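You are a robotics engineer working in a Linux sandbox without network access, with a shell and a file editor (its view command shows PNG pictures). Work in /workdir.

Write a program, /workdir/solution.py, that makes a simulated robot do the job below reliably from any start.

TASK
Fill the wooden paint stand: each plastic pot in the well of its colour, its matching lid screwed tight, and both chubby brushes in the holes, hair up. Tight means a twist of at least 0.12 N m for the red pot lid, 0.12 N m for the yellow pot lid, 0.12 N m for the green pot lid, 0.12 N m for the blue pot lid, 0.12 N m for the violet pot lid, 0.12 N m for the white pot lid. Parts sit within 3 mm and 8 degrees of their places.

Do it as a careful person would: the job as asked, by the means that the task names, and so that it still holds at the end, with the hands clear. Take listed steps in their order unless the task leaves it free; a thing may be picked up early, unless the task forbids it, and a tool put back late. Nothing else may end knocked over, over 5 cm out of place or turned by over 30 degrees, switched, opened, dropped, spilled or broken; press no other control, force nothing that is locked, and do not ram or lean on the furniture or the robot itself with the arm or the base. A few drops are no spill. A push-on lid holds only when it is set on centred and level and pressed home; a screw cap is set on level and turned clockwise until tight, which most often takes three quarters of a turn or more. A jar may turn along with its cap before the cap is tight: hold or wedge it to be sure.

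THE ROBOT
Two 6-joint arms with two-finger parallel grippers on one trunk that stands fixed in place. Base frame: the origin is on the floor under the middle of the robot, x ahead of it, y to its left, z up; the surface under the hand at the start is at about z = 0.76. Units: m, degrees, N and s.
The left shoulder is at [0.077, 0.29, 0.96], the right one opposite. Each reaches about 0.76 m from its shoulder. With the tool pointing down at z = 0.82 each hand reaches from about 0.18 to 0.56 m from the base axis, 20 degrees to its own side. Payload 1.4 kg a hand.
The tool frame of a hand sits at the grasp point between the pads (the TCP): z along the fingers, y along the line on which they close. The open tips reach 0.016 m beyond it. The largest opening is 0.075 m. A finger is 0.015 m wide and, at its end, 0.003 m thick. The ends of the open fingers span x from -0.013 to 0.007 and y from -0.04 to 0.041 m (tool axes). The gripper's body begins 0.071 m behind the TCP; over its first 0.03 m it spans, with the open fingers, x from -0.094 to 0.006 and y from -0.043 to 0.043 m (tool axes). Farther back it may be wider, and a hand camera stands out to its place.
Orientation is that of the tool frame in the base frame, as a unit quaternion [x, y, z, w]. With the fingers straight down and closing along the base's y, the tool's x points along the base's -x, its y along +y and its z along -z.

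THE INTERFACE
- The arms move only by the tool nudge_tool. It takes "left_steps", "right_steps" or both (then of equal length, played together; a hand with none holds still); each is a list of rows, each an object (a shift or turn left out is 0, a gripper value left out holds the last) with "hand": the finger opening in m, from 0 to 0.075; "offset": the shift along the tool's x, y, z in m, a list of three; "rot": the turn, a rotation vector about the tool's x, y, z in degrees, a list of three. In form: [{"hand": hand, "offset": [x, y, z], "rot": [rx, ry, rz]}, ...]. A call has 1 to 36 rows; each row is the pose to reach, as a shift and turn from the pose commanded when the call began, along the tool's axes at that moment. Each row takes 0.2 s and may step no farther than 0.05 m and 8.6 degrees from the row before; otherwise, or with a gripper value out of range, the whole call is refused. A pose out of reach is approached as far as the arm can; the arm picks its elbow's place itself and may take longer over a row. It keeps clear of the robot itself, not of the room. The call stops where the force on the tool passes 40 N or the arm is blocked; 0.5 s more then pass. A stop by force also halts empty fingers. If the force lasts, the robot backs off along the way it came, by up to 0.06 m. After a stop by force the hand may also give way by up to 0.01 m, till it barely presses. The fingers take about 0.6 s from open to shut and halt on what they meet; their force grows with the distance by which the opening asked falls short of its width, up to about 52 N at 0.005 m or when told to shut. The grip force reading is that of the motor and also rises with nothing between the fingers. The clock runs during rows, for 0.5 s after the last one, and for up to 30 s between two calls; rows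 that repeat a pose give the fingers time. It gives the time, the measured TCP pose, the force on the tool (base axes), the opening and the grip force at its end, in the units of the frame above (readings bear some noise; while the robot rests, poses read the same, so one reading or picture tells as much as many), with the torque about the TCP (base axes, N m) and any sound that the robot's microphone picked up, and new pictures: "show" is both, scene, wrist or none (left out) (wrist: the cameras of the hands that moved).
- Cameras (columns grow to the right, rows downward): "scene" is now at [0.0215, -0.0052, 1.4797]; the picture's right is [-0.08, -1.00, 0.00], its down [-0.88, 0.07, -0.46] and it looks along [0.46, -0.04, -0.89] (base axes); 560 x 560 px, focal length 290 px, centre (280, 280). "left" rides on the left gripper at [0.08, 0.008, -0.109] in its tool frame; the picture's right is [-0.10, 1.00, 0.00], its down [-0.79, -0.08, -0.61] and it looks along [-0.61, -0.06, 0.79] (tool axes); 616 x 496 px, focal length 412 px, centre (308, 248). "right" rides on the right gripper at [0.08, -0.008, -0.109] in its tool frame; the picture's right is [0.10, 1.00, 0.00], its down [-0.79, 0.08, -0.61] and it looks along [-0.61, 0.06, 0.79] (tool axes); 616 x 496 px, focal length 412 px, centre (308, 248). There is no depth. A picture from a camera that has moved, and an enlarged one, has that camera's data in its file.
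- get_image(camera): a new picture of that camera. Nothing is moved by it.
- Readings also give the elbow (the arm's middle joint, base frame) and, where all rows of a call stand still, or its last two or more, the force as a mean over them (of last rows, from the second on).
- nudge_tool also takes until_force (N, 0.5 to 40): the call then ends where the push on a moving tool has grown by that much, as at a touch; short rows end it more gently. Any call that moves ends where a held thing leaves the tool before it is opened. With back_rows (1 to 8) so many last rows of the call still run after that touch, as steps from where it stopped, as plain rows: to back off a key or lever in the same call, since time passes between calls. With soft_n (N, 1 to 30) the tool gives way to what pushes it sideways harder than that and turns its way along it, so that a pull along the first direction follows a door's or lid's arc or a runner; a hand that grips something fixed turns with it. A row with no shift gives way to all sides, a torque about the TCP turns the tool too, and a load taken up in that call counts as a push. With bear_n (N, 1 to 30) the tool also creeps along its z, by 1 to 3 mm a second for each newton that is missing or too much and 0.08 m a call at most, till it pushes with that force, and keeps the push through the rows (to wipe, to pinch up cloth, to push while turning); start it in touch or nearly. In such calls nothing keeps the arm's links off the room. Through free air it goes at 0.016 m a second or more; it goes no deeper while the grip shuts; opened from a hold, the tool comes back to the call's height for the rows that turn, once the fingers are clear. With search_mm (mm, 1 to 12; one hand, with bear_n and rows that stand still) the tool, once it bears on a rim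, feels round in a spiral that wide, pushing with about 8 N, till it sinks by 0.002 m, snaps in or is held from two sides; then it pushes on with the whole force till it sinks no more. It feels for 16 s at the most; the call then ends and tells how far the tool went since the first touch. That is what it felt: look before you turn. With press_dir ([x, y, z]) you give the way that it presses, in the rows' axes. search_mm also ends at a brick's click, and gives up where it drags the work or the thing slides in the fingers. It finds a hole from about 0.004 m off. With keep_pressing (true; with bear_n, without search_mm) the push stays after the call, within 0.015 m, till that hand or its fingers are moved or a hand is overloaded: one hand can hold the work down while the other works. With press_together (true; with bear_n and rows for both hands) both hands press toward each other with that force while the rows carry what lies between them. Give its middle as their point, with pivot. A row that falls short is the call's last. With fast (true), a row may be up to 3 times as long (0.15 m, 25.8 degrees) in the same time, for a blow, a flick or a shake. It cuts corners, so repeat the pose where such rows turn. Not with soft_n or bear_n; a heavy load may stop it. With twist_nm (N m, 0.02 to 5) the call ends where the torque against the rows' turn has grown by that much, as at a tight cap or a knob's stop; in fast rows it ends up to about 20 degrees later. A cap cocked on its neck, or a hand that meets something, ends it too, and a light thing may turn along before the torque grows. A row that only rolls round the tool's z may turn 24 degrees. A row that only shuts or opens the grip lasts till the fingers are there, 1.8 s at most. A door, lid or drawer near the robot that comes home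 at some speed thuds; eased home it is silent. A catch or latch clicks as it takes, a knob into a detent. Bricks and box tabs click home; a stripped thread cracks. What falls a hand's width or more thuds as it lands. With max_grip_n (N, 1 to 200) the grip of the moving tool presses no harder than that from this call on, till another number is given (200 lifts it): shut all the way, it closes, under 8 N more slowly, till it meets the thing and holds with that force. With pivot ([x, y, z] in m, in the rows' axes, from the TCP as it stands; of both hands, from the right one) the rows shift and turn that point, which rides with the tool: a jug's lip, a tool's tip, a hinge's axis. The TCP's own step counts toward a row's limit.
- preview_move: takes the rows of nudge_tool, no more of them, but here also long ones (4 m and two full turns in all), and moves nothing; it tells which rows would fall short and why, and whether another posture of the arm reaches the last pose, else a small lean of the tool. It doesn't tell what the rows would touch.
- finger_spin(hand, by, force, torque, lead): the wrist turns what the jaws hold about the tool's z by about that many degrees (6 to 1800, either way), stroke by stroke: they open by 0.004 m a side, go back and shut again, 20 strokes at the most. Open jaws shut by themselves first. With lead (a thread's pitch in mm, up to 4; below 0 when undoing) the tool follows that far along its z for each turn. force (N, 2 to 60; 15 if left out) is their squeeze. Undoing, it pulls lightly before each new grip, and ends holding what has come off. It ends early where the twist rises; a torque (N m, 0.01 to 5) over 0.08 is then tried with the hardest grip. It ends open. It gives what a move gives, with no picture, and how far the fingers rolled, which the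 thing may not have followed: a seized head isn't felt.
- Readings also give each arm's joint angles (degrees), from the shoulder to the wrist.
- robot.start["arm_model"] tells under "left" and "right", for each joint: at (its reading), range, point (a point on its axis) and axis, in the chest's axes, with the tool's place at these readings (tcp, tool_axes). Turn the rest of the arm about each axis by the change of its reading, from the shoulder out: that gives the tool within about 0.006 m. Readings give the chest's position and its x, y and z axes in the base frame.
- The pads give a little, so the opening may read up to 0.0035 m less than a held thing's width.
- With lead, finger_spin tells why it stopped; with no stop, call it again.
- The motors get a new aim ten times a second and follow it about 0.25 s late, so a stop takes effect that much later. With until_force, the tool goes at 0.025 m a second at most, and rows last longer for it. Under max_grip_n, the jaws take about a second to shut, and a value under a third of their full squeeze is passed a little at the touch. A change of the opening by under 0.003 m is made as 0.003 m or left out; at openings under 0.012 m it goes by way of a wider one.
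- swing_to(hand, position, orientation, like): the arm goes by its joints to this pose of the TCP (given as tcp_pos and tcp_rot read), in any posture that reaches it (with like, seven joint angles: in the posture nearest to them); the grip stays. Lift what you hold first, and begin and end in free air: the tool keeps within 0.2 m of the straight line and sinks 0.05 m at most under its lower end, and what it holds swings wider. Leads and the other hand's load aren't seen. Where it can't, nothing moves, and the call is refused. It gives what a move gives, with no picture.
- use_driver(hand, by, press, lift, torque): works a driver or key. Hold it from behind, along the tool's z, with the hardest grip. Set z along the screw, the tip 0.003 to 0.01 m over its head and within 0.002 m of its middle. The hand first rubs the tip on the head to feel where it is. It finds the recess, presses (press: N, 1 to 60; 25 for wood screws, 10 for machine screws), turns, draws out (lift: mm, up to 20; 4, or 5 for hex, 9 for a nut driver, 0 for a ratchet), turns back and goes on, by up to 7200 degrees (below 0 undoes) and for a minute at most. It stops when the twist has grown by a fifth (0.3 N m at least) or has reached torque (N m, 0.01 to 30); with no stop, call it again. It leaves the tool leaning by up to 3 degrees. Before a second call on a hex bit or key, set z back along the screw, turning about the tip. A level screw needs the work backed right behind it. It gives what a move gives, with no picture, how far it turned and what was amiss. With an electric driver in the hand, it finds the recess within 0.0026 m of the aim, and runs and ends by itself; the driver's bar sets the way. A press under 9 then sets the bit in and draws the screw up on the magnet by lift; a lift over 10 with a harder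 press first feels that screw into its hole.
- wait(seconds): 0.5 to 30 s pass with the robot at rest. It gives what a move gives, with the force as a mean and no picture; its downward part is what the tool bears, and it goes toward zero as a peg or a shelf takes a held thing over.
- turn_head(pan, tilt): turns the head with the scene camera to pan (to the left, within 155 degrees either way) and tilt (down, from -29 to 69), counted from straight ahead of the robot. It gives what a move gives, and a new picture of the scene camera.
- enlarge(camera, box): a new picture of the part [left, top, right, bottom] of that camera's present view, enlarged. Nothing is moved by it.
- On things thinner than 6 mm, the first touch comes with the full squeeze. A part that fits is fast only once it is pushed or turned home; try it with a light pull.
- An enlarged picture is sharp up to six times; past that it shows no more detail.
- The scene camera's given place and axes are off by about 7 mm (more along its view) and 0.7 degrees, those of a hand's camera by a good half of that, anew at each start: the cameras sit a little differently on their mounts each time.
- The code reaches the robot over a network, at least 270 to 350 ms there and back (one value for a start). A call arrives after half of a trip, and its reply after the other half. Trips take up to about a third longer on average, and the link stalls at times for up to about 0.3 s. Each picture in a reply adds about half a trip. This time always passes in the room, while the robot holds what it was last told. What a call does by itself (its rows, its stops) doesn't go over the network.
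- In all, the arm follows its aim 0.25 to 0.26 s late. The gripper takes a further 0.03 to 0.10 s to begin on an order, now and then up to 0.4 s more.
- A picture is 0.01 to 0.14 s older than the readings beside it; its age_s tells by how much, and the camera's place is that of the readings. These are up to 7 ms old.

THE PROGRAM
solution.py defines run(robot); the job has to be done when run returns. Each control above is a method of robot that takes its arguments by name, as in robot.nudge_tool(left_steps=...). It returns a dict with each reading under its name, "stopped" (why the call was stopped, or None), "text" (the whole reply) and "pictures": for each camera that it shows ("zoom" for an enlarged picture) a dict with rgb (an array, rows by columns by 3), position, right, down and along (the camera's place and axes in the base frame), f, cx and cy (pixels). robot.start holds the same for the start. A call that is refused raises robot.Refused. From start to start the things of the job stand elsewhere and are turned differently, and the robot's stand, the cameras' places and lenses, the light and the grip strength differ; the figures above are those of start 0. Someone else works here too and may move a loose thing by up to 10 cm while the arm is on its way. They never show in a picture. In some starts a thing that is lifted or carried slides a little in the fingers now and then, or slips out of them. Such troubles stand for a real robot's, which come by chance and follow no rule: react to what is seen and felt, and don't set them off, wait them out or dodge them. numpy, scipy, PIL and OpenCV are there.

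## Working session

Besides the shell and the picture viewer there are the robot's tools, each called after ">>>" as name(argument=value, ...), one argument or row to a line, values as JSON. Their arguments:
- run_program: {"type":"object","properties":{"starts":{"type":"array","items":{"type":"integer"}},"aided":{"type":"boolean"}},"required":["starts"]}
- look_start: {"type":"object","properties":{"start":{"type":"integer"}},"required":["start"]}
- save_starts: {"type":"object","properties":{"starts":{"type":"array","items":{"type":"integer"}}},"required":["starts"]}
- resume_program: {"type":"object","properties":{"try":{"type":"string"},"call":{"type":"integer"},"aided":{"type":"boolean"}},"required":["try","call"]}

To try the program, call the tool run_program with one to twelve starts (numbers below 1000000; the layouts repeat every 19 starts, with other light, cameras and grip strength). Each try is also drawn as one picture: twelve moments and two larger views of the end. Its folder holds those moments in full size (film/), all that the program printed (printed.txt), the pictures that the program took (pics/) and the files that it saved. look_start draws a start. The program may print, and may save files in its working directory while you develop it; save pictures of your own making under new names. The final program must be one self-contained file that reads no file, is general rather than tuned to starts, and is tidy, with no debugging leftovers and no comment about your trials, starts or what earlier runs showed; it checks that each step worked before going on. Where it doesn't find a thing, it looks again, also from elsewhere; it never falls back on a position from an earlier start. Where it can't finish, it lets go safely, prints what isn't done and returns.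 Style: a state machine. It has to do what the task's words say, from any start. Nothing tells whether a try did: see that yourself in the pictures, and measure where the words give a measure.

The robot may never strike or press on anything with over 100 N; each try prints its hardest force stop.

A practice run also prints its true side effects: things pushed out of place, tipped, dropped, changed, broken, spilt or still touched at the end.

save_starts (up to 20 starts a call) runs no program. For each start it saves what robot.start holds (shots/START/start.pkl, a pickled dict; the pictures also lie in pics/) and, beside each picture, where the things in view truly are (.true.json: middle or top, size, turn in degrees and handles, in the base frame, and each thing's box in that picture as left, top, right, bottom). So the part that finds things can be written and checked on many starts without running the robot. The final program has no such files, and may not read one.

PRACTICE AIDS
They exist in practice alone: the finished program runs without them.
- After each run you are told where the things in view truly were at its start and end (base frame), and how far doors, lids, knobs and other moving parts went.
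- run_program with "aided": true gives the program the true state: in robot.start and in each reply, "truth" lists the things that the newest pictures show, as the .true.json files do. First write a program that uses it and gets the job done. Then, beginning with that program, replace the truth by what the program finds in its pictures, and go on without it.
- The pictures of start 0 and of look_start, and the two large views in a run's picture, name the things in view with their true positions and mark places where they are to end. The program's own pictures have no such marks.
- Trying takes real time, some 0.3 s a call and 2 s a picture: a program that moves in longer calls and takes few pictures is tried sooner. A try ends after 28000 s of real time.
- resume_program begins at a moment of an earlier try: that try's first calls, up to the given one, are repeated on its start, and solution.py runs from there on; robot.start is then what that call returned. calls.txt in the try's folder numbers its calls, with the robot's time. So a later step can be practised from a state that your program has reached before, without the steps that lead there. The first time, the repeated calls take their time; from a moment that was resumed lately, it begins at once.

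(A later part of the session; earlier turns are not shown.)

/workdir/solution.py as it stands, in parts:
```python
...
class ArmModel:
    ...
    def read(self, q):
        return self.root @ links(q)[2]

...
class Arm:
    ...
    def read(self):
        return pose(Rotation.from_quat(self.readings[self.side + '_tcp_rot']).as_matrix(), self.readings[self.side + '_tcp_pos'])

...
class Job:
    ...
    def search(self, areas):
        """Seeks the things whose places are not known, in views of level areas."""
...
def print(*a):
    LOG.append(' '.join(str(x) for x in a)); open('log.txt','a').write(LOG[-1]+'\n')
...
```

>>> run_program(
  starts=[184,185,186,187,188,189,190,191,192,193,194,195],
  aided=true,
)

```text
start 184: the program ran to its end; ended at 3526 s after 1950 calls; force stops 0; side effects: none; picture: runs/065_start184/film.png
truly, at the start (base frame, m): red paint pot middle [0.496, 0.281, 0.787], turned 68.0 degrees; yellow paint pot middle [0.379, 0.307, 0.787], turned -141.0 degrees; green paint pot middle [0.455, 0.149, 0.787], turned 150.0 degrees; blue paint pot middle [0.517, 0.15, 0.787], turned 52.0 degrees; violet paint pot middle [0.376, 0.233, 0.787], turned -103.0 degrees; white paint pot middle [0.373, 0.177, 0.787], turned 104.0 degrees; chubby paintbrush middle [0.443, 0.096, 0.784], turned -90.0 degrees; chubby paintbrush middle [0.425, -0.282, 0.784], turned -87.0 degrees; red pot lid middle [0.363, -0.346, 0.774], turned 172.0 degrees; yellow pot lid middle [0.452, -0.512, 0.774], turned 118.0 degrees; green pot lid middle [0.336, -0.486, 0.771], turned 145.0 degrees; blue pot lid middle [0.472, -0.426, 0.774], turned -7.0 degrees; violet pot lid middle [0.523, -0.332, 0.772], turned 38.0 degrees; white pot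 lid middle [0.413, -0.443, 0.774], turned 82.0 degrees; paint stand middle [0.465, -0.1, 0.774], turned -90.0 degrees; lid board middle [0.432, -0.393, 0.771], turned -87.0 degrees
truly, at the end (base frame, m): red paint pot middle [0.51, -0.012, 0.794], turned 22.0 degrees; yellow paint pot middle [0.439, -0.013, 0.794], turned -179.0 degrees; green paint pot middle [0.51, -0.078, 0.794], turned 49.0 degrees; blue paint pot middle [0.44, -0.078, 0.794], turned 11.0 degrees; violet paint pot middle [0.51, -0.142, 0.794], turned 37.0 degrees; white paint pot middle [0.439, -0.143, 0.794], turned -45.0 degrees; chubby paintbrush middle [0.462, 0.035, 0.792], turned -179.0 degrees; chubby paintbrush middle [0.506, -0.2, 0.845], turned -28.0 degrees; red pot lid middle [0.51, -0.012, 0.809], turned 136.0 degrees; yellow pot lid middle [0.439, -0.013, 0.809], turned 0.0 degrees; green pot lid middle [0.51, -0.078, 0.809], turned -24.0 degrees; blue pot lid middle [0.44, -0.078, 0.809], turned -138.0 degrees; violet pot lid middle [0.51, -0.142, 0.809], turned -150.0 degrees; white pot lid middle [0.439, -0.143, 0.809], turned -166.0 degrees; lid board middle [0.432, -0.392, 0.771], turned -86.0 degrees
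truly, parts that move: spare paint drawer slides from 0 (shut) to 320 (open) mm: 0 at the start, 0 to 0 on the way, 0 at the end; pen drawer slides from 0 (shut) to 320 (open) mm: 0 at the start, 0 to 0 on the way, 0 at the end
trouble: no hand can get at the chubby brush
trouble: no hand can get at the chubby brush
trouble: no hand can get at the chubby brush
trouble: the chubby brush is not seen where it should be
trouble: no hand can get at the chubby brush
END #1950 t=3524 real=2733 done 7 troubles 19

start 185: the program ran to its end; ended at 2679 s after 1321 calls; force stops 0; side effects: none; picture: runs/065_start185/film.png
truly, at the start (base frame, m): red paint pot middle [0.392, 0.192, 0.787], turned -98.0 degrees; yellow paint pot middle [0.339, 0.375, 0.787], turned -11.0 degrees; green paint pot middle [0.336, 0.212, 0.787], turned -107.0 degrees; blue paint pot middle [0.449, 0.188, 0.787], turned -152.0 degrees; violet paint pot middle [0.311, 0.297, 0.787], turned -25.0 degrees; white paint pot middle [0.473, 0.354, 0.787], turned -159.0 degrees; chubby paintbrush middle [0.366, 0.139, 0.784], turned -100.0 degrees; chubby paintbrush middle [0.379, -0.238, 0.784], turned -86.0 degrees; red pot lid middle [0.341, -0.305, 0.774], turned -86.0 degrees; yellow pot lid middle [0.409, -0.439, 0.774], turned -173.0 degrees; green pot lid middle [0.461, -0.299, 0.774], turned 102.0 degrees; blue pot lid middle [0.346, -0.379, 0.774], turned -86.0 degrees; violet pot lid middle [0.479, -0.483, 0.771], turned 134.0 degrees; white pot lid middle [0.326, -0.484, 0.774], turned 37.0 degrees; paint stand middle [0.415, -0.05, 0.774], turned -90.0 degrees; lid board middle [0.386, -0.349, 0.771], turned -86.0 degrees
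truly, at the end (base frame, m): red paint pot middle [0.389, 0.032, 0.8], turned -28.0 degrees; yellow paint pot middle [0.283, 0.04, 0.779], turned 68.0 degrees; green paint pot middle [0.46, -0.027, 0.794], turned -1.0 degrees; blue paint pot middle [0.388, -0.028, 0.794], turned 148.0 degrees; violet paint pot middle [0.28, -0.04, 0.779], turned -64.0 degrees; white paint pot middle [0.388, -0.093, 0.794], turned -57.0 degrees; chubby paintbrush middle [0.366, 0.139, 0.784], turned -100.0 degrees; chubby paintbrush middle [0.379, -0.237, 0.784], turned -87.0 degrees; red pot lid middle [0.389, 0.023, 0.812], turned -98.0 degrees; yellow pot lid middle [0.283, 0.04, 0.794], turned 75.0 degrees; green pot lid middle [0.46, -0.027, 0.809], turned 117.0 degrees; blue pot lid middle [0.388, -0.028, 0.809], turned 32.0 degrees; violet pot lid middle [0.28, -0.04, 0.798], turned -138.0 degrees; white pot lid middle [0.388, -0.093, 0.809], turned -12.0 degrees; lid board middle [0.385, -0.348, 0.771], turned -87.0 degrees; paint stand middle [0.415, -0.05, 0.774], turned -90.0 degrees
truly, parts that move: spare paint drawer slides from 0 (shut) to 320 (open) mm: 0 at the start, 0 to 0 on the way, 0 at the end
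trouble: injected drop
trouble: not found: red pot
trouble: the violet pot is not seen where it should be
trouble: the violet pot is not seen where it should be
trouble: not found: violet pot
END #1321 t=2678 real=2030 done 3 troubles 20

start 186: the program ran to its end; ended at 3150 s after 1575 calls; force stops 0; side effects: none; picture: runs/065_start186/film.png
truly, at the start (base frame, m): red paint pot middle [0.506, 0.349, 0.778], turned -94.0 degrees; yellow paint pot middle [0.309, 0.389, 0.787], turned -21.0 degrees; green paint pot middle [0.3, 0.192, 0.787], turned 53.0 degrees; blue paint pot middle [0.318, 0.266, 0.787], turned -29.0 degrees; violet paint pot middle [0.393, 0.286, 0.787], turned 160.0 degrees; white paint pot middle [0.41, 0.402, 0.784], turned -133.0 degrees; chubby paintbrush middle [0.385, 0.137, 0.784], turned -90.0 degrees; chubby paintbrush middle [0.39, -0.229, 0.784], turned -87.0 degrees; red pot lid middle [0.358, -0.314, 0.774], turned 9.0 degrees; yellow pot lid middle [0.472, -0.444, 0.774], turned 174.0 degrees; green pot lid middle [0.471, -0.379, 0.774], turned 106.0 degrees; blue pot lid middle [0.315, -0.384, 0.774], turned 156.0 degrees; violet pot lid middle [0.297, -0.284, 0.772], turned 109.0 degrees; white pot lid middle [0.363, -0.466, 0.774], turned 86.0 degrees; paint stand middle [0.415, -0.05, 0.774], turned -90.0 degrees; paint pot board middle [0.385, 0.25, 0.771], turned -90.0 degrees
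truly, at the end (base frame, m): red paint pot middle [0.46, 0.037, 0.794], turned 37.0 degrees; yellow paint pot middle [0.389, 0.037, 0.794], turned -117.0 degrees; green paint pot middle [0.46, -0.028, 0.794], turned 87.0 degrees; blue paint pot middle [0.39, -0.028, 0.794], turned -103.0 degrees; chubby paintbrush middle [0.629, 0.063, 0.766], turned 9.0 degrees; chubby paintbrush middle [0.455, -0.15, 0.845], turned -18.0 degrees; red pot lid middle [0.46, 0.037, 0.809], turned 39.0 degrees; yellow pot lid middle [0.389, 0.037, 0.809], turned 37.0 degrees; green pot lid middle [0.46, -0.028, 0.809], turned 39.0 degrees; blue pot lid middle [0.39, -0.028, 0.809], turned 0.0 degrees; violet pot lid middle [0.459, -0.094, 0.809], turned -116.0 degrees; white pot lid middle [0.389, -0.093, 0.809], turned 109.0 degrees; lid board middle [0.395, -0.34, 0.771], turned -88.0 degrees
truly, parts that move: spare paint drawer slides from 0 (shut) to 320 (open) mm: 0 at the start, 0 to 0 on the way, 0 at the end; pen drawer slides from 0 (shut) to 320 (open) mm: 0 at the start, 0 to 0 on the way, 0 at the end
trouble: not found: chubby brush
trouble: no hand can get at the chubby brush
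trouble: no hand can get at the chubby brush
trouble: the left hand, 0 mm open, does not hold the chubby brush
trouble: the chubby brush is not seen where it should be
END #1575 t=3147 real=2611 done 7 troubles 13

start 187: the program ran to its end; ended at 3470 s after 1686 calls; force stops 0; side effects: none; picture: runs/065_start187/film.png
truly, at the start (base frame, m): red paint pot middle [0.359, 0.461, 0.783], turned -101.0 degrees; yellow paint pot middle [0.409, 0.54, 0.783], turned -72.0 degrees; green paint pot middle [0.501, 0.398, 0.787], turned -147.0 degrees; violet paint pot middle [0.342, 0.384, 0.778], turned -96.0 degrees; white paint pot middle [0.474, 0.524, 0.787], turned -175.0 degrees; chubby paintbrush middle [0.462, 0.273, 0.784], turned -90.0 degrees; chubby paintbrush middle [0.44, -0.128, 0.784], turned -90.0 degrees; red pot lid middle [0.387, -0.183, 0.774], turned -128.0 degrees; yellow pot lid middle [0.532, -0.33, 0.773], turned 49.0 degrees; green pot lid middle [0.386, -0.247, 0.774], turned -95.0 degrees; blue pot lid middle [0.339, -0.343, 0.771], turned -56.0 degrees; violet pot lid middle [0.493, -0.259, 0.774], turned -141.0 degrees; white pot lid middle [0.359, -0.086, 0.771], turned 92.0 degrees; paint stand middle [0.465, 0.1, 0.774], turned -90.0 degrees; paint pot board middle [0.462, 0.386, 0.771], turned -90.0 degrees; lid board middle [0.44, -0.239, 0.771], turned -90.0 degrees
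truly, at the end (base frame, m): red paint pot middle [0.51, 0.187, 0.794], turned 0.0 degrees; yellow paint pot middle [0.439, 0.186, 0.794], turned -93.0 degrees; green paint pot middle [0.51, 0.122, 0.794], turned 97.0 degrees; blue paint pot middle [0.44, 0.122, 0.794], turned 169.0 degrees; violet paint pot middle [0.51, 0.058, 0.794], turned 170.0 degrees; white paint pot middle [0.439, 0.056, 0.794], turned 170.0 degrees; chubby paintbrush middle [0.506, 0.0, 0.845], turned -101.0 degrees; chubby paintbrush middle [0.436, 0.0, 0.845], turned 140.0 degrees; red pot lid middle [0.51, 0.187, 0.809], turned -85.0 degrees; yellow pot lid middle [0.439, 0.186, 0.809], turned 40.0 degrees; green pot lid middle [0.51, 0.122, 0.809], turned 58.0 degrees; blue pot lid middle [0.44, 0.122, 0.809], turned -125.0 degrees; violet pot lid middle [0.51, 0.058, 0.809], turned 48.0 degrees; white pot lid middle [0.439, 0.056, 0.809], turned -17.0 degrees; paint pot board middle [0.462, 0.386, 0.771], turned -90.0 degrees
truly, parts that move: pen drawer slides from 0 (shut) to 320 (open) mm: 0 at the start, 0 to 0 on the way, 0 at the end; spare paint drawer slides from 0 (shut) to 320 (open) mm: 0 at the start, 0 to 0 on the way, 0 at the end
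trouble: the right hand, 0 mm open, does not hold the red lid
trouble: the left arm stopped in row 7 (left hand): the held thing left the tool; the commanded pose is now th
trouble: injected drop
trouble: injected drop
trouble: injected drop
END #1686 t=3468 real=2498 done 8 troubles 5

start 188: the program ran to its end; ended at 3404 s after 1882 calls; force stops 0; side effects: none; picture: runs/065_start188/film.png
truly, at the start (base frame, m): red paint pot middle [0.45, 0.269, 0.787], turned -104.0 degrees; yellow paint pot middle [0.35, 0.405, 0.787], turned -43.0 degrees; green paint pot middle [0.356, 0.266, 0.787], turned -86.0 degrees; blue paint pot middle [0.433, 0.447, 0.787], turned -113.0 degrees; violet paint pot middle [0.281, 0.315, 0.783], turned -23.0 degrees; white paint pot middle [0.35, 0.341, 0.787], turned 49.0 degrees; chubby paintbrush middle [0.41, 0.209, 0.784], turned -79.0 degrees; chubby paintbrush middle [0.384, -0.192, 0.784], turned -90.0 degrees; red pot lid middle [0.342, -0.257, 0.774], turned -90.0 degrees; yellow pot lid middle [0.297, -0.437, 0.771], turned -157.0 degrees; green pot lid middle [0.482, -0.27, 0.772], turned 60.0 degrees; blue pot lid middle [0.342, -0.331, 0.774], turned -90.0 degrees; violet pot lid middle [0.404, -0.243, 0.774], turned -137.0 degrees; white pot lid middle [0.41, -0.328, 0.774], turned 31.0 degrees; paint pot board middle [0.388, 0.32, 0.771], turned -79.0 degrees; paint stand middle [0.415, 0.0, 0.774], turned -90.0 degrees
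truly, at the end (base frame, m): red paint pot middle [0.461, 0.087, 0.794], turned -106.0 degrees; yellow paint pot middle [0.388, 0.087, 0.794], turned 139.0 degrees; green paint pot middle [0.461, 0.022, 0.794], turned -119.0 degrees; blue paint pot middle [0.389, 0.022, 0.794], turned -155.0 degrees; violet paint pot middle [0.461, -0.043, 0.794], turned -27.0 degrees; chubby paintbrush middle [0.565, 0.083, 0.766], turned -143.0 degrees; chubby paintbrush middle [0.456, -0.1, 0.845], turned -8.0 degrees; red pot lid middle [0.461, 0.087, 0.809], turned 127.0 degrees; yellow pot lid middle [0.388, 0.087, 0.809], turned 4.0 degrees; green pot lid middle [0.461, 0.022, 0.809], turned -43.0 degrees; blue pot lid middle [0.389, 0.022, 0.809], turned -174.0 degrees; violet pot lid middle [0.461, -0.043, 0.809], turned 80.0 degrees; white pot lid middle [0.389, -0.043, 0.809], turned -53.0 degrees; paint pot board middle [0.388, 0.32, 0.771], turned -79.0 degrees; lid board middle [0.384, -0.303, 0.771], turned -90.0 degrees
truly, parts that move: spare paint drawer slides from 0 (shut) to 320 (open) mm: 0 at the start, 0 to 0 on the way, 0 at the end
trouble: not found: chubby brush
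trouble: the right hand, 0 mm open, does not hold the chubby brush
trouble: the chubby brush is not seen where it should be
trouble: the chubby brush is not seen where it should be
trouble: no hand can get at the chubby brush
END #1882 t=3376 real=2596 done 7 troubles 12

start 189: the program ran to its end; ended at 3574 s after 1759 calls; force stops 0; side effects: none; picture: runs/065_start189/film.png
truly, at the start (base frame, m): red paint pot middle [0.587, 0.187, 0.779], turned 91.0 degrees; yellow paint pot middle [0.421, 0.398, 0.784], turned -72.0 degrees; green paint pot middle [0.436, 0.225, 0.787], turned -67.0 degrees; blue paint pot middle [0.557, 0.27, 0.787], turned -127.0 degrees; violet paint pot middle [0.426, 0.316, 0.787], turned 91.0 degrees; white paint pot middle [0.531, 0.396, 0.783], turned -68.0 degrees; chubby paintbrush middle [0.462, 0.131, 0.784], turned -92.0 degrees; chubby paintbrush middle [0.46, -0.225, 0.784], turned -92.0 degrees; red pot lid middle [0.479, -0.359, 0.774], turned -145.0 degrees; yellow pot lid middle [0.472, -0.435, 0.774], turned -37.0 degrees; green pot lid middle [0.554, -0.435, 0.771], turned -117.0 degrees; violet pot lid middle [0.386, -0.419, 0.774], turned 160.0 degrees; white pot lid middle [0.392, -0.481, 0.772], turned 169.0 degrees; lid board middle [0.457, -0.335, 0.771], turned -92.0 degrees; paint stand middle [0.515, -0.05, 0.774], turned -90.0 degrees; paint pot board middle [0.467, 0.244, 0.771], turned -92.0 degrees
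truly, at the end (base frame, m): red paint pot middle [0.559, 0.037, 0.794], turned 103.0 degrees; yellow paint pot middle [0.489, 0.037, 0.794], turned -161.0 degrees; green paint pot middle [0.559, -0.028, 0.794], turned -40.0 degrees; blue paint pot middle [0.489, -0.028, 0.794], turned 30.0 degrees; violet paint pot middle [0.56, -0.093, 0.794], turned -4.0 degrees; white paint pot middle [0.488, -0.093, 0.794], turned -16.0 degrees; chubby paintbrush middle [0.555, -0.15, 0.845], turned 131.0 degrees; red pot lid middle [0.559, 0.037, 0.809], turned 148.0 degrees; yellow pot lid middle [0.489, 0.037, 0.809], turned -38.0 degrees; green pot lid middle [0.559, -0.028, 0.809], turned -161.0 degrees; blue pot lid middle [0.489, -0.028, 0.809], turned 95.0 degrees; violet pot lid middle [0.56, -0.093, 0.809], turned -25.0 degrees; white pot lid middle [0.488, -0.093, 0.809], turned -169.0 degrees
truly, parts that move: spare paint drawer slides from 0 (shut) to 320 (open) mm: 0 at the start, 0 to 0 on the way, 0 at the end; pen drawer slides from 0 (shut) to 320 (open) mm: 0 at the start, 0 to 0 on the way, 0 at the end
trouble: injected drop
trouble: no hand can get at the chubby brush
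trouble: not found: chubby brush
trouble: no hand can get at the chubby brush
trouble: not found: chubby brush
END #1759 t=3571 real=2836 done 7 troubles 15

start 190: the program ran to its end; ended at 1599 s after 898 calls; force stops 1, the hardest at 42 N; side effects: lid violet is still touched; picture: runs/065_start190/film.png
truly, at the start (base frame, m): red paint pot middle [0.444, 0.357, 0.787], turned 78.0 degrees; yellow paint pot middle [0.299, 0.411, 0.778], turned -172.0 degrees; green paint pot middle [0.281, 0.196, 0.783], turned -61.0 degrees; blue paint pot middle [0.451, 0.202, 0.787], turned 30.0 degrees; violet paint pot middle [0.378, 0.202, 0.787], turned 129.0 degrees; white paint pot middle [0.381, 0.393, 0.783], turned 105.0 degrees; chubby paintbrush middle [0.386, 0.127, 0.784], turned -90.0 degrees; chubby paintbrush middle [0.383, -0.238, 0.784], turned -89.0 degrees; red pot lid middle [0.472, -0.318, 0.774], turned -3.0 degrees; yellow pot lid middle [0.413, -0.477, 0.774], turned -79.0 degrees; green pot lid middle [0.392, -0.396, 0.774], turned -107.0 degrees; blue pot lid middle [0.414, -0.3, 0.774], turned -133.0 degrees; violet pot lid middle [0.482, -0.417, 0.772], turned 2.0 degrees; white pot lid middle [0.295, -0.483, 0.771], turned 77.0 degrees; lid board middle [0.384, -0.349, 0.771], turned -89.0 degrees; paint stand middle [0.415, -0.05, 0.774], turned -90.0 degrees
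truly, at the end (base frame, m): red paint pot middle [0.461, 0.038, 0.794], turned -102.0 degrees; yellow paint pot middle [0.299, 0.411, 0.778], turned -172.0 degrees; green paint pot middle [0.46, -0.028, 0.794], turned -38.0 degrees; blue paint pot middle [0.451, 0.202, 0.787], turned 30.0 degrees; violet paint pot middle [0.28, -0.109, 0.779], turned -153.0 degrees; white paint pot middle [0.381, 0.393, 0.783], turned 105.0 degrees; chubby paintbrush middle [0.386, 0.127, 0.784], turned -90.0 degrees; chubby paintbrush middle [0.386, -0.239, 0.784], turned -90.0 degrees; red pot lid middle [0.461, 0.038, 0.809], turned 105.0 degrees; yellow pot lid middle [0.412, -0.478, 0.774], turned -79.0 degrees; green pot lid middle [0.46, -0.028, 0.809], turned -172.0 degrees; blue pot lid middle [0.414, -0.301, 0.774], turned -133.0 degrees; violet pot lid middle [0.149, -0.541, 0.982], turned 23.0 degrees; white pot lid middle [0.295, -0.483, 0.771], turned 78.0 degrees; lid board middle [0.384, -0.35, 0.771], turned -90.0 degrees
truly, parts that move: pen drawer slides from 0 (shut) to 320 (open) mm: 0 at the start, 0 to 0 on the way, 0 at the end
trouble: there is no place to put the violet lid down
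trouble: there is no place to put the violet lid down
trouble: there is no place to put the violet lid down
trouble: there is no place to put the violet lid down
trouble: there is no place to put the violet lid down
END #898 t=1595 real=1384 done 2 troubles 19

start 191: the program ran to its end; ended at 2885 s after 1394 calls; force stops 0; side effects: none; picture: runs/065_start191/film.png
truly, at the start (base frame, m): red paint pot middle [0.36, 0.275, 0.787], turned 21.0 degrees; yellow paint pot middle [0.338, 0.183, 0.783], turned -33.0 degrees; green paint pot middle [0.533, 0.249, 0.787], turned 147.0 degrees; blue paint pot middle [0.505, 0.116, 0.787], turned 62.0 degrees; violet paint pot middle [0.462, 0.182, 0.787], turned 8.0 degrees; white paint pot middle [0.445, 0.273, 0.787], turned -117.0 degrees; chubby paintbrush middle [0.441, 0.07, 0.784], turned -91.0 degrees; chubby paintbrush middle [0.435, -0.289, 0.784], turned -90.0 degrees; red pot lid middle [0.413, -0.392, 0.774], turned -15.0 degrees; yellow pot lid middle [0.347, -0.545, 0.771], turned 37.0 degrees; green pot lid middle [0.333, -0.46, 0.771], turned 138.0 degrees; blue pot lid middle [0.499, -0.35, 0.774], turned 95.0 degrees; violet pot lid middle [0.338, -0.395, 0.772], turned -104.0 degrees; white pot lid middle [0.398, -0.485, 0.774], turned -69.0 degrees; paint stand middle [0.465, -0.1, 0.774], turned -90.0 degrees; lid board middle [0.435, -0.4, 0.771], turned -90.0 degrees
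truly, at the end (base frame, m): red paint pot middle [0.511, -0.012, 0.794], turned 79.0 degrees; yellow paint pot middle [0.439, -0.013, 0.794], turned 170.0 degrees; green paint pot middle [0.51, -0.079, 0.794], turned -76.0 degrees; blue paint pot middle [0.439, -0.078, 0.794], turned 60.0 degrees; violet paint pot middle [0.51, -0.144, 0.794], turned 177.0 degrees; white paint pot middle [0.439, -0.142, 0.794], turned -153.0 degrees; chubby paintbrush middle [0.505, -0.2, 0.845], turned -75.0 degrees; chubby paintbrush middle [0.461, -0.025, 0.795], turned -48.0 degrees; red pot lid middle [0.511, -0.012, 0.809], turned -43.0 degrees; yellow pot lid middle [0.439, -0.013, 0.809], turned 146.0 degrees; green pot lid middle [0.51, -0.079, 0.809], turned -136.0 degrees; blue pot lid middle [0.439, -0.078, 0.809], turned -7.0 degrees; violet pot lid middle [0.51, -0.144, 0.809], turned -23.0 degrees; white pot lid middle [0.439, -0.142, 0.809], turned 176.0 degrees; lid board middle [0.435, -0.4, 0.771], turned -90.0 degrees
truly, parts that move: spare paint drawer slides from 0 (shut) to 320 (open) mm: 0 at the start, 0 to 0 on the way, 0 at the end; pen drawer slides from 0 (shut) to 320 (open) mm: 0 at the start, 0 to 0 on the way, 0 at the end
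trouble: no hand can get at the chubby brush
trouble: not found: chubby brush
trouble: the chubby brush is not seen where it should be
trouble: no hand can get at the chubby brush
trouble: not found: chubby brush
END #1394 t=2883 real=2366 done 7 troubles 13

start 192: the program ran to its end; ended at 2959 s after 1477 calls; force stops 0; side effects: none; picture: runs/065_start192/film.png
truly, at the start (base frame, m): red paint pot middle [0.461, 0.356, 0.787], turned 59.0 degrees; yellow paint pot middle [0.359, 0.438, 0.787], turned 10.0 degrees; green paint pot middle [0.318, 0.257, 0.787], turned -175.0 degrees; blue paint pot middle [0.476, 0.289, 0.787], turned 36.0 degrees; violet paint pot middle [0.345, 0.381, 0.787], turned -25.0 degrees; white paint pot middle [0.473, 0.43, 0.787], turned -160.0 degrees; chubby paintbrush middle [0.397, 0.192, 0.784], turned -94.0 degrees; chubby paintbrush middle [0.407, -0.176, 0.784], turned -93.0 degrees; red pot lid middle [0.318, -0.223, 0.774], turned 175.0 degrees; yellow pot lid middle [0.475, -0.428, 0.772], turned 179.0 degrees; green pot lid middle [0.405, -0.241, 0.774], turned -7.0 degrees; blue pot lid middle [0.432, -0.318, 0.774], turned 113.0 degrees; violet pot lid middle [0.464, -0.257, 0.774], turned 92.0 degrees; white pot lid middle [0.34, -0.403, 0.774], turned 37.0 degrees; paint pot board middle [0.405, 0.305, 0.771], turned -94.0 degrees; paint stand middle [0.415, 0.0, 0.774], turned -90.0 degrees
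truly, at the end (base frame, m): red paint pot middle [0.461, 0.088, 0.794], turned 120.0 degrees; yellow paint pot middle [0.39, 0.087, 0.794], turned -5.0 degrees; green paint pot middle [0.461, 0.022, 0.794], turned 178.0 degrees; blue paint pot middle [0.388, 0.022, 0.794], turned 119.0 degrees; violet paint pot middle [0.46, -0.043, 0.794], turned -107.0 degrees; white paint pot middle [0.389, -0.044, 0.794], turned -79.0 degrees; chubby paintbrush middle [0.385, -0.099, 0.845], turned 69.0 degrees; chubby paintbrush middle [0.455, -0.1, 0.845], turned -66.0 degrees; red pot lid middle [0.461, 0.088, 0.809], turned 155.0 degrees; yellow pot lid middle [0.39, 0.087, 0.809], turned 173.0 degrees; green pot lid middle [0.461, 0.022, 0.809], turned -145.0 degrees; blue pot lid middle [0.388, 0.022, 0.809], turned 126.0 degrees; violet pot lid middle [0.46, -0.043, 0.809], turned -91.0 degrees; white pot lid middle [0.389, -0.044, 0.809], turned 46.0 degrees
trouble: the red pot is not seen where it should be
trouble: injected drop
trouble: the chubby brush is not seen where it should be
trouble: no hand can get at the chubby brush
END #1477 t=2956 real=2261 done 8 troubles 4

start 193: the program ran to its end; ended at 3860 s after 2077 calls; force stops 0; side effects: none; picture: runs/065_start193/film.png
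truly, at the start (base frame, m): red paint pot middle [0.49, 0.423, 0.783], turned 170.0 degrees; yellow paint pot middle [0.281, 0.308, 0.783], turned 76.0 degrees; green paint pot middle [0.303, 0.464, 0.787], turned -165.0 degrees; blue paint pot middle [0.441, 0.285, 0.787], turned 115.0 degrees; violet paint pot middle [0.395, 0.361, 0.787], turned 4.0 degrees; white paint pot middle [0.484, 0.503, 0.783], turned -86.0 degrees; chubby paintbrush middle [0.385, 0.237, 0.784], turned -90.0 degrees; chubby paintbrush middle [0.379, -0.13, 0.784], turned -87.0 degrees; red pot lid middle [0.357, -0.264, 0.774], turned -80.0 degrees; yellow pot lid middle [0.411, -0.204, 0.774], turned 110.0 degrees; green pot lid middle [0.428, -0.267, 0.774], turned -87.0 degrees; blue pot lid middle [0.288, -0.258, 0.772], turned 32.0 degrees; white pot lid middle [0.368, -0.325, 0.774], turned -164.0 degrees; paint pot board middle [0.385, 0.35, 0.771], turned -90.0 degrees; paint stand middle [0.415, 0.05, 0.774], turned -90.0 degrees; lid board middle [0.384, -0.241, 0.771], turned -87.0 degrees
truly, at the end (base frame, m): red paint pot middle [0.46, 0.137, 0.794], turned 148.0 degrees; yellow paint pot middle [0.389, 0.137, 0.794], turned 0.0 degrees; green paint pot middle [0.461, 0.073, 0.794], turned -12.0 degrees; violet paint pot middle [0.461, 0.007, 0.794], turned -53.0 degrees; chubby paintbrush middle [0.455, -0.05, 0.845], turned -130.0 degrees; chubby paintbrush middle [0.385, -0.05, 0.845], turned -7.0 degrees; red pot lid middle [0.46, 0.137, 0.809], turned -2.0 degrees; yellow pot lid middle [0.389, 0.137, 0.809], turned -5.0 degrees; green pot lid middle [0.461, 0.073, 0.809], turned -65.0 degrees; blue pot lid middle [0.389, 0.071, 0.809], turned -126.0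 degrees; violet pot lid middle [0.461, 0.007, 0.809], turned 47.0 degrees; white pot lid middle [0.389, 0.007, 0.809], turned 50.0 degrees; paint pot board middle [0.385, 0.351, 0.771], turned -90.0 degrees; lid board middle [0.384, -0.241, 0.771], turned -88.0 degrees
truly, parts that move: pen drawer slides from 0 (shut) to 320 (open) mm: 0 at the start, 0 to 0 on the way, 0 at the end; spare paint drawer slides from 0 (shut) to 320 (open) mm: 0 at the start, 0 to 0 on the way, 0 at the end
trouble: injected drop
trouble: the red lid does not go onto its pot
trouble: injected drop
trouble: injected drop
trouble: the left hand, 0 mm open, does not hold the chubby brush
END #2077 t=3857 real=2802 done 8 troubles 6

start 194: the program ran to its end; ended at 3322 s after 1621 calls; force stops 0; side effects: pot yellow on the floor; picture: runs/065_start194/film.png
truly, at the start (base frame, m): red paint pot middle [0.355, 0.428, 0.778], turned 88.0 degrees; yellow paint pot middle [0.447, 0.48, 0.787], turned -113.0 degrees; green paint pot middle [0.488, 0.306, 0.787], turned 171.0 degrees; blue paint pot middle [0.554, 0.311, 0.787], turned -4.0 degrees; violet paint pot middle [0.51, 0.483, 0.787], turned 169.0 degrees; white paint pot middle [0.394, 0.332, 0.787], turned -170.0 degrees; chubby paintbrush middle [0.463, 0.261, 0.784], turned -97.0 degrees; chubby paintbrush middle [0.485, -0.138, 0.784], turned -93.0 degrees; red pot lid middle [0.394, -0.219, 0.774], turned -176.0 degrees; yellow pot lid middle [0.572, -0.391, 0.77], turned 62.0 degrees; green pot lid middle [0.385, -0.386, 0.771], turned 81.0 degrees; blue pot lid middle [0.46, -0.324, 0.774], turned -169.0 degrees; violet pot lid middle [0.476, -0.182, 0.774], turned -93.0 degrees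; white pot lid middle [0.579, -0.269, 0.771], turned 169.0 degrees; paint pot board middle [0.476, 0.374, 0.771], turned -97.0 degrees; paint stand middle [0.515, 0.05, 0.774], turned -90.0 degrees
truly, at the end (base frame, m): red paint pot middle [0.56, 0.137, 0.794], turned -5.0 degrees; green paint pot middle [0.56, 0.071, 0.794], turned -28.0 degrees; blue paint pot middle [0.489, 0.071, 0.794], turned -157.0 degrees; violet paint pot middle [0.56, 0.007, 0.794], turned -70.0 degrees; chubby paintbrush middle [0.486, -0.05, 0.845], turned -68.0 degrees; chubby paintbrush middle [0.555, -0.05, 0.845], turned -75.0 degrees; red pot lid middle [0.56, 0.137, 0.809], turned -91.0 degrees; yellow pot lid middle [0.572, -0.391, 0.77], turned 62.0 degrees; green pot lid middle [0.56, 0.071, 0.809], turned 169.0 degrees; blue pot lid middle [0.489, 0.071, 0.809], turned -62.0 degrees; violet pot lid middle [0.56, 0.007, 0.809], turned -52.0 degrees; white pot lid middle [0.488, 0.007, 0.809], turned 59.0 degrees; paint pot board middle [0.476, 0.374, 0.771], turned -97.0 degrees
truly, parts that move: spare paint drawer slides from 0 (shut) to 320 (open) mm: 0 at the start, 0 to 0 on the way, 0 at the end; pen drawer slides from 0 (shut) to 320 (open) mm: 0 at the start, 0 to 0 on the way, 0 at the end
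trouble: the yellow pot is not seen where it should be
trouble: not found: yellow pot
trouble: the yellow pot is not seen where it should be
trouble: not found: yellow pot
trouble: not found: yellow pot
END #1621 t=3320 real=2354 done 7 troubles 16

start 195: the program ran to its end; ended at 3459 s after 1712 calls; force stops 0; side effects: none; picture: runs/065_start195/film.png
truly, at the start (base frame, m): red paint pot middle [0.235, 0.271, 0.783], turned 1.0 degrees; yellow paint pot middle [0.241, 0.205, 0.783], turned -2.0 degrees; green paint pot middle [0.383, 0.16, 0.787], turned 30.0 degrees; blue paint pot middle [0.259, 0.337, 0.787], turned 16.0 degrees; violet paint pot middle [0.322, 0.28, 0.787], turned -18.0 degrees; white paint pot middle [0.441, 0.341, 0.783], turned -172.0 degrees; chubby paintbrush middle [0.35, 0.105, 0.784], turned -87.0 degrees; chubby paintbrush middle [0.298, -0.289, 0.784], turned -84.0 degrees; red pot lid middle [0.235, -0.38, 0.774], turned -11.0 degrees; yellow pot lid middle [0.34, -0.527, 0.774], turned 129.0 degrees; green pot lid middle [0.375, -0.409, 0.774], turned 1.0 degrees; blue pot lid middle [0.271, -0.431, 0.774], turned -84.0 degrees; violet pot lid middle [0.299, -0.349, 0.774], turned -75.0 degrees; white pot lid middle [0.235, -0.491, 0.774], turned -89.0 degrees; paint stand middle [0.365, -0.1, 0.774], turned -90.0 degrees; wide flat paintbrush middle [0.513, -0.219, 0.794], turned 64.0 degrees
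truly, at the end (base frame, m): red paint pot middle [0.41, -0.012, 0.794], turned 129.0 degrees; yellow paint pot middle [0.34, -0.013, 0.794], turned 79.0 degrees; green paint pot middle [0.41, -0.077, 0.794], turned -5.0 degrees; blue paint pot middle [0.339, -0.079, 0.794], turned -33.0 degrees; violet paint pot middle [0.41, -0.142, 0.794], turned -53.0 degrees; white paint pot middle [0.338, -0.143, 0.794], turned 150.0 degrees; chubby paintbrush middle [0.406, -0.172, 0.795], turned 48.0 degrees; chubby paintbrush middle [0.405, -0.2, 0.845], turned -29.0 degrees; red pot lid middle [0.41, -0.012, 0.809], turned -139.0 degrees; yellow pot lid middle [0.34, -0.013, 0.809], turned -16.0 degrees; green pot lid middle [0.41, -0.077, 0.809], turned -74.0 degrees; blue pot lid middle [0.339, -0.079, 0.809], turned -164.0 degrees; violet pot lid middle [0.41, -0.142, 0.809], turned 149.0 degrees; white pot lid middle [0.338, -0.143, 0.809], turned -142.0 degrees; lid board middle [0.31, -0.399, 0.771], turned -84.0 degrees; postcard-size canvas board middle [0.515, 0.525, 0.762], turned -95.0 degrees
truly, parts that move: spare paint drawer slides from 0 (shut) to 320 (open) mm: 0 at the start, 0 to 0 on the way, 0 at the end
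trouble: not found: chubby brush
trouble: no hand can get at the chubby brush
trouble: the chubby brush is not seen where it should be
trouble: no hand can get at the chubby brush
trouble: the chubby brush is not seen where it should be
END #1712 t=3457 real=2693 done 7 troubles 13
```

```bash
cd /workdir && cp old/v16/solution.py solution.py && cat > t84.py <<'EOF'
import glob,re
for f in sorted(glob.glob('runs/049*/log.txt')+glob.glob('runs/05*/log.txt')+glob.glob('runs/06*/log.txt')):
    L=open(f).read().split('\n'); end=[l for l in L if l.startswith('END')]
    for i,l in enumerate(L):
        if l.startswith('trouble') and ('left the tool' in l or re.search(r' [0-9] mm open',l)):
            takes=[x for x in L[:i] if ' take ' in x]; st=[x for x in L[:i] if re.match(r'#\d+ ',x)]; nx=[x for x in L[i:] if re.match(r'#\d+ ',x)]
            if not takes or not nx: continue
            n0=int(re.search(r'#(\d+)',takes[-1])[1]); n1=int(re.search(r'#(\d+)',nx[0])[1])
            rest=[x for x in L[max(0,i-3):i] if ' rest ' in x]
            if rest and 'mm open' in l: continue
            row=re.search(r'row (\d+)',l)
            print(f[5:17],st[-1].split()[1],' '.join(takes[-1].split()[2:5]),'calls after take',n1-n0,'row',row and row[1],end and end[0].split('done')[1])
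EOF
python3 t84.py; grep -h "DROP" runs/065*/log.txt | wc -l; grep "DROP" runs/065*/log.txt | cut -c10-140
```

```text
049_start101 plant_brush right chubby brush calls after take 51 row None  7 troubles 14
049_start109 screw_lid right green lid calls after take 68 row 9  8 troubles 5
049_start110 stage_pot right violet pot calls after take 20 row None  7 troubles 12
049_start110 stage_pot right violet pot calls after take 55 row None  7 troubles 12
049_start110 set_lid right violet lid calls after take 28 row None  7 troubles 12
053_start127 tighten_lid right yellow lid calls after take 85 row None  8 troubles 2
053_start128 stage_pot left white pot calls after take 4 row 8  8 troubles 1
053_start131 tighten_lid right red lid calls after take 80 row None  8 troubles 1
056_start144 seat_jar left red jar calls after take 42 row 14  8 troubles 1
056_start145 stage_pot left green pot calls after take 4 row 4  8 troubles 5
056_start145 set_lid right blue lid calls after take 4 row 16  8 troubles 5
056_start146 set_lid right white lid calls after take 4 row 8  8 troubles 3
057_start137 plant_brush right chubby brush calls after take 94 row 24  6 troubles 1
059_start149 tighten_lid right red lid calls after take 69 row 1  8 troubles 2
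059_start154 stage_pot left green pot calls after take 4 row 4  6 troubles 10
059_start156 plant_brush right chubby brush calls after take 14 row 18  7 troubles 9
060_start163 seat_jar left red jar calls after take 4 row 13  8 troubles 2
060_start165 stage_pot left blue pot calls after take 4 row 17  8 troubles 2
060_start171 stage_pot left yellow pot calls after take 4 row 22  7 troubles 10
061_start177 seat_jar right blue jar calls after take 1 row 5  8 troubles 2
065_start184 stage_pot left violet pot calls after take 1 row 6  7 troubles 19
065_start187 stage_pot left violet pot calls after take 4 row 7  8 troubles 5
25
start184/log.txt:  #69 DROP red pot at [441.4 142.9 874.1] axis [ 0. -0.  1.]
start184/log.txt:  #910 DROP yellow jar at [455.5  41.1 915. ] axis [-0.2 -1.   0.2]
start185/log.txt:  #183 DROP red jar at [405.7  36.5 856.1] axis [-0.2 -0.9  0.5]
start185/log.txt:  #466 DROP violet lid at [279.4 -39.3 839.1] axis [ 0. -0.  1.]
start185/log.txt:  #860 DROP blue jar at [422.2 -17.6 889.7] axis [-0.3 -0.8  0.5]
start186/log.txt:  #368 DROP green jar at [428.4  24.7 896.3] axis [-0.2 -1.   0.2]
start186/log.txt:  #1293 DROP chubby brush at [483.5 -25.6 922.1] axis [ 0.6 -0.2  0.8]
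start187/log.txt:  #697 DROP violet jar at [387.3  21.7 848.3] axis [-0.   0.3  1. ]
start187/log.txt:  #1177 DROP blue jar at [402.2  57.1 878.2] axis [-0.1 -0.9  0.3]
start187/log.txt:  #1455 DROP chubby brush at [453.  273.4 835.6] axis [ 1. -0. -0.]
start188/log.txt:  #1723 DROP chubby brush at [449.5  43.7 917.3] axis [ 0.7 -0.2  0.7]
start189/log.txt:  #724 DROP yellow pot at [450.2 139.  847.3] axis [0.1 0.1 1. ]
start189/log.txt:  #1448 DROP chubby brush at [ 477.9 -101.8  864.4] axis [0.9 0.  0.5]
start189/log.txt:  #1545 DROP chubby brush at [466.  -78.3 937.2] axis [ 0.2 -0.4  0.9]
start190/log.txt:  #672 DROP violet lid at [280.6 -38.9 841.2] axis [0. 0. 1.]
start191/log.txt:  #1233 DROP chubby brush at [414.8  13.2 896.6] axis [0.5 0.8 0. ]
start192/log.txt:  #1300 DROP chubby brush at [352.1 -29.2 906.7] axis [ 0.3 -0.8  0.5]
start193/log.txt:  #117 DROP red lid at [ 339.  -134.3  838.7] axis [0. 0. 1.]
start193/log.txt:  #376 DROP green pot at [348.3 411.9 848.9] axis [ 0. -0.  1.]
start193/log.txt:  #434 DROP green lid at [300.8 -89.2 838.8] axis [-0.  0.  1.]
start194/log.txt:  #391 DROP green jar at [435.1   7.8 843.5] axis [-0.1 -0.3  0.9]
start194/log.txt:  #848 DROP yellow pot at [190.8 554.2 979.9] axis [-0.2 -0.2  1. ]
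start194/log.txt:  #904 DROP blue lid at [ 466.  -317.5  827.7] axis [ 0. -0.  1.]
start195/log.txt:  #70 DROP red pot at [289.2 120.5 859.7] axis [-0.1  0.1  1. ]
start195/log.txt:  #1442 DROP chubby brush at [ 379.8 -146.2  928. ] axis [ 0.3 -0.2  0.9]
```

```bash
cd /workdir && f(){ echo "== $1"; awk -v a="$2" 'index($0,a){p=1} p' runs/065_start$1/log.txt | grep -v "anchor\|INSPECT .* jar\|recover\| survey \|LEANT\|lost \[\]" | cut -c1-150 | head -$3; }; f 190 "#672 DROP" 42; f 185 "#183 DROP" 16; f 185 "#466 DROP" 22; f 194 "#848 DROP" 3; grep -B8 "#848 DROP" runs/065_start194/log.txt | cut -c1-150
```

```text
== 190
  #672 DROP violet lid at [280.6 -38.9 841.2] axis [0. 0. 1.]
trouble: injected drop
#682 stage_pot violet t=1189 real=933
  #687 rest violet pot 1  [277.8 -38.3 780.6] m0.80 err [-3.   1.   1.6] tilt 0/0
  #690 rest violet pot 2  [276.4 -40.3 781.9] m0.77 err [-4.4 -1.   2.9] tilt 0/0
  #697 take right violet pot grip [-0.1  0.   5.8] lean 0/-0.0 w 34.4
  #700 held right violet pot 1  moved [-0.4 -0.2  2.1] 1.3 deg m0.90 err [-2.9 -2.   0.6] tilt 2/1
  #704 held right violet pot 1  moved [-0.2  0.   0.3] 0.1 deg m0.86 err [-2.4 -0.9  1.2] tilt 0/1
  #710 down right [279.8 -99.1 779. ]
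#710 set_lid violet t=1248 real=966
  #714 rest violet lid 1  [319.6  -5.  768.4] m0.74 err [-1.2  0.4  2.4] tilt 179/180
  #714 take right violet lid False
  #721 rest violet lid 1  [318.5  -4.4 767.8] m0.72 err [-2.3  0.9  1.8] tilt 178/180
  #724 rest violet lid 2  [319.5  -5.5 767.2] m0.69 err [-1.3 -0.2  1.2] tilt 179/180
  #731 take left violet lid grip [ 0.2 -0.  10.2] lean 180/0.0 w 35.6
  #734 held left violet lid 1  moved [0.2 0.1 1. ] 2.2 deg m0.87 err [-0.6  0.4  0.6] tilt 177/179
  #741 held left violet lid 1  moved [ 2.1  0.2 -1.3] 2.7 deg m0.96 err [-2.7  1.6  1.5] tilt 121/122
  #744 held left violet lid 2  moved [ 2.5 -0.6 -0.9] 2.9 deg m0.81 err [-2.8  0.9  2. ] tilt 122/121
  #751 take right violet lid grip [-0.1  0.  12. ] lean -52/-0.0 w 35.6
  #751 met at [  0.7 -29.7 869.8] axis [ 0.3 -0.8 -0.5]
  #757 held right violet lid 1  moved [ 3.3 -0.4 -0.3] 1.5 deg m0.94 err [-4.1  0.5  5.3] tilt 123/121
  #761 held right violet lid 1  moved [ 0.3 -0.1 -0.5] 0.1 deg m0.94 err [-2.3 -1.6  3.6] tilt 1/2
  #763 rest violet pot 1  [279.1 -96.1 783.7] m0.81 err [-2.8  2.2  4.7] tilt 0/0
  #772 LAG right cmd [ 272.7 -116.7  794.5] read [277.7 -97.1 821. ] deg [-1.  -6.9 -2.7] q [ 20.1   9.3 153.8 -14.3 -55.3 -58. ]
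  #774 INSERT right violet lid False h 3.1 [-3.7 -0.5 24.7] tilt 0.9 grip [ 3.5 -0.6 11.2] lean -54/-0.6 w 35.6 lands 13 beside [0. 0.]
  #777 held right violet lid 1  moved [-0.9 -0.6  0.3] 7.4 deg m0.89 err [-1.4 -0.3  3.5] tilt 7/7
  #779 HANGS False 0.17
  #781 rest violet pot 1  [278.  -97.5 784.1] m0.81 err [-2.8  0.8  5.1] tilt 0/0
  #791 LAG right cmd [ 270.5 -120.9  789.8] read [ 274.7 -103.6  819.2] deg [-1.2 -7.5 -2.9] q [ 15.2  13.8 156.7 -22.2 -64.2 -60.2]
  #793 INSERT right violet lid False h 4.5 [-2.9 -0.  24.8] tilt 0.8 grip [ 2.6 -1.1 11.6] lean -61/-0.6 w 35.6 lands 1 beside [0. 0.]
  #796 held right violet lid 1  moved [-0.7  0.8  0.7] 6.1 deg m0.92 err [-2.8  1.7  3.4] tilt 6/6
  #798 HANGS False 0.15
  #800 rest violet pot 1  [277.7 -96.9 784.2] m0.74 err [-2.1  1.4  5.2] tilt 0/0
  #809 FORCE right [-7.3 -0.9 29.3] q [ 14.4  14.8 159.8 -34.1 -65.5 -49.9] at [283.1 -98.1 817.5]
  #810 SAYS nudge_tool stopped in row 5 (right hand): the force on the tool passed its limit at 42 N (the readings are from after the stop); the comma
trouble: the right arm stopped in row 5 (right hand): the force on the tool passed its limit at 42 N (the readings are from after the stop); the comma
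  #815 HANGS False 0.13
#818 stage_pot violet t=1459 real=1119
#818 put_aside violet t=1459 real=1119
trouble: there is no place to put the violet lid down
  #820 HANGS False 0.14
#823 put_aside yellow t=1466 real=1129
== 185
  #183 DROP red jar at [405.7  36.5 856.1] axis [-0.2 -0.9  0.5]
trouble: injected drop
  lost ['red pot']
#193 seek red t=432 real=382
trouble: not found: red pot
  lost ['red pot']
#233 stage_pot green t=514 real=432
  #237 rest green pot 1  [333.7 214.9 787.5] m0.88 err [-2.6  0.   0.5] tilt 0/0
  #240 rest green pot 2  [333.3 215.3 788.6] m0.86 err [-2.9  0.5  1.6] tilt 0/0
  #247 take left green pot grip [-0.7 -0.   5. ] lean 0/0.0 w 34.6
  #250 held left green pot 1  moved [-0.9  0.2  2.2] 1.4 deg m0.94 err [-3.   0.4 -0.3] tilt 2/1
  #253 held left green pot 1  moved [-0.2  0.   0.4] 0.1 deg m0.94 err [-0.7 -2.4 -0.2] tilt 0/1
  #259 down left [280.1 -38.2 779. ]
#259 set_lid green t=568 real=463
  #265 rest green lid 1  [ 462.3 -295.8  774.4] m0.94 err [1.1 0.3 0.4] tilt 0/0
  #268 rest green lid 2  [ 462.5 -296.8  774.8] m0.94 err [ 1.3 -0.6  0.8] tilt 0/0
== 185
  #466 DROP violet lid at [279.4 -39.3 839.1] axis [ 0. -0.  1.]
trouble: injected drop
  lost ['red pot', 'violet pot']
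#476 seek violet t=986 real=746
#484 stage_pot violet t=986 real=760
  #489 rest violet pot 1 WEAK [601.3 -62.9 785.3] m0.43 err [321.1 -25.8   6.3] tilt 29/0
  #492 rest violet pot 1 WEAK [601.3 -62.9 785.3] m0.41 err [321.1 -25.8   6.3] tilt 29/0
trouble: the violet pot is not seen where it should be
  lost ['red pot', 'violet pot']
#497 seek violet t=1030 real=785
#505 stage_pot violet t=1030 real=800
  #509 rest violet pot 1 WEAK [ 568.5 -129.1  780. ] m0.46 err [288.3 -92.    1. ] tilt 82/0
  #512 rest violet pot 1 WEAK [ 568.5 -129.1  780. ] m0.43 err [288.3 -92.    1. ] tilt 82/0
trouble: the violet pot is not seen where it should be
  lost ['red pot', 'violet pot']
#517 stage_pot yellow t=1071 real=821
  #522 rest yellow pot 1  [336.3 379.1 789.1] m0.88 err [-2.9  1.3  2.1] tilt 0/0
  #525 rest yellow pot 2  [335.  380.7 788.4] m0.82 err [-4.3  2.8  1.4] tilt 0/0
  #532 take left yellow pot grip [-0.1  0.   5. ] lean -0/-0.0 w 34.4
  #535 held left yellow pot 1  moved [-0.6  0.1  0.3] 1.1 deg m0.88 err [-3.7  2.3  0.8] tilt 2/1
  #539 held left yellow pot 1  moved [-0.1  0.   0.2] 0.1 deg m0.88 err [-0.  -2.1  0.1] tilt 0/1
  #545 down left [ 280.9 -138.2  779. ]
== 194
  #848 DROP yellow pot at [190.8 554.2 979.9] axis [-0.2 -0.2  1. ]
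  #849 SAYS nudge_tool heard: thud, thud
trouble: injected drop
trouble: something holds the left hand back
#842 recover yellow t=1726 real=1229
#842 survey yellow t=1726 real=1229
  INSPECT red jar 0.66 [-1.2 -0.2 -0.1] tilt 2.0
  INSPECT green jar 0.70 [-1.4 -0.7 -0.1] tilt 1.4
  INSPECT violet jar 0.74 [-1.8  0.2 -0.2] tilt 1.9
  lost []
#847 stage_pot yellow t=1736 real=1244
  #848 DROP yellow pot at [190.8 554.2 979.9] axis [-0.2 -0.2  1. ]
```

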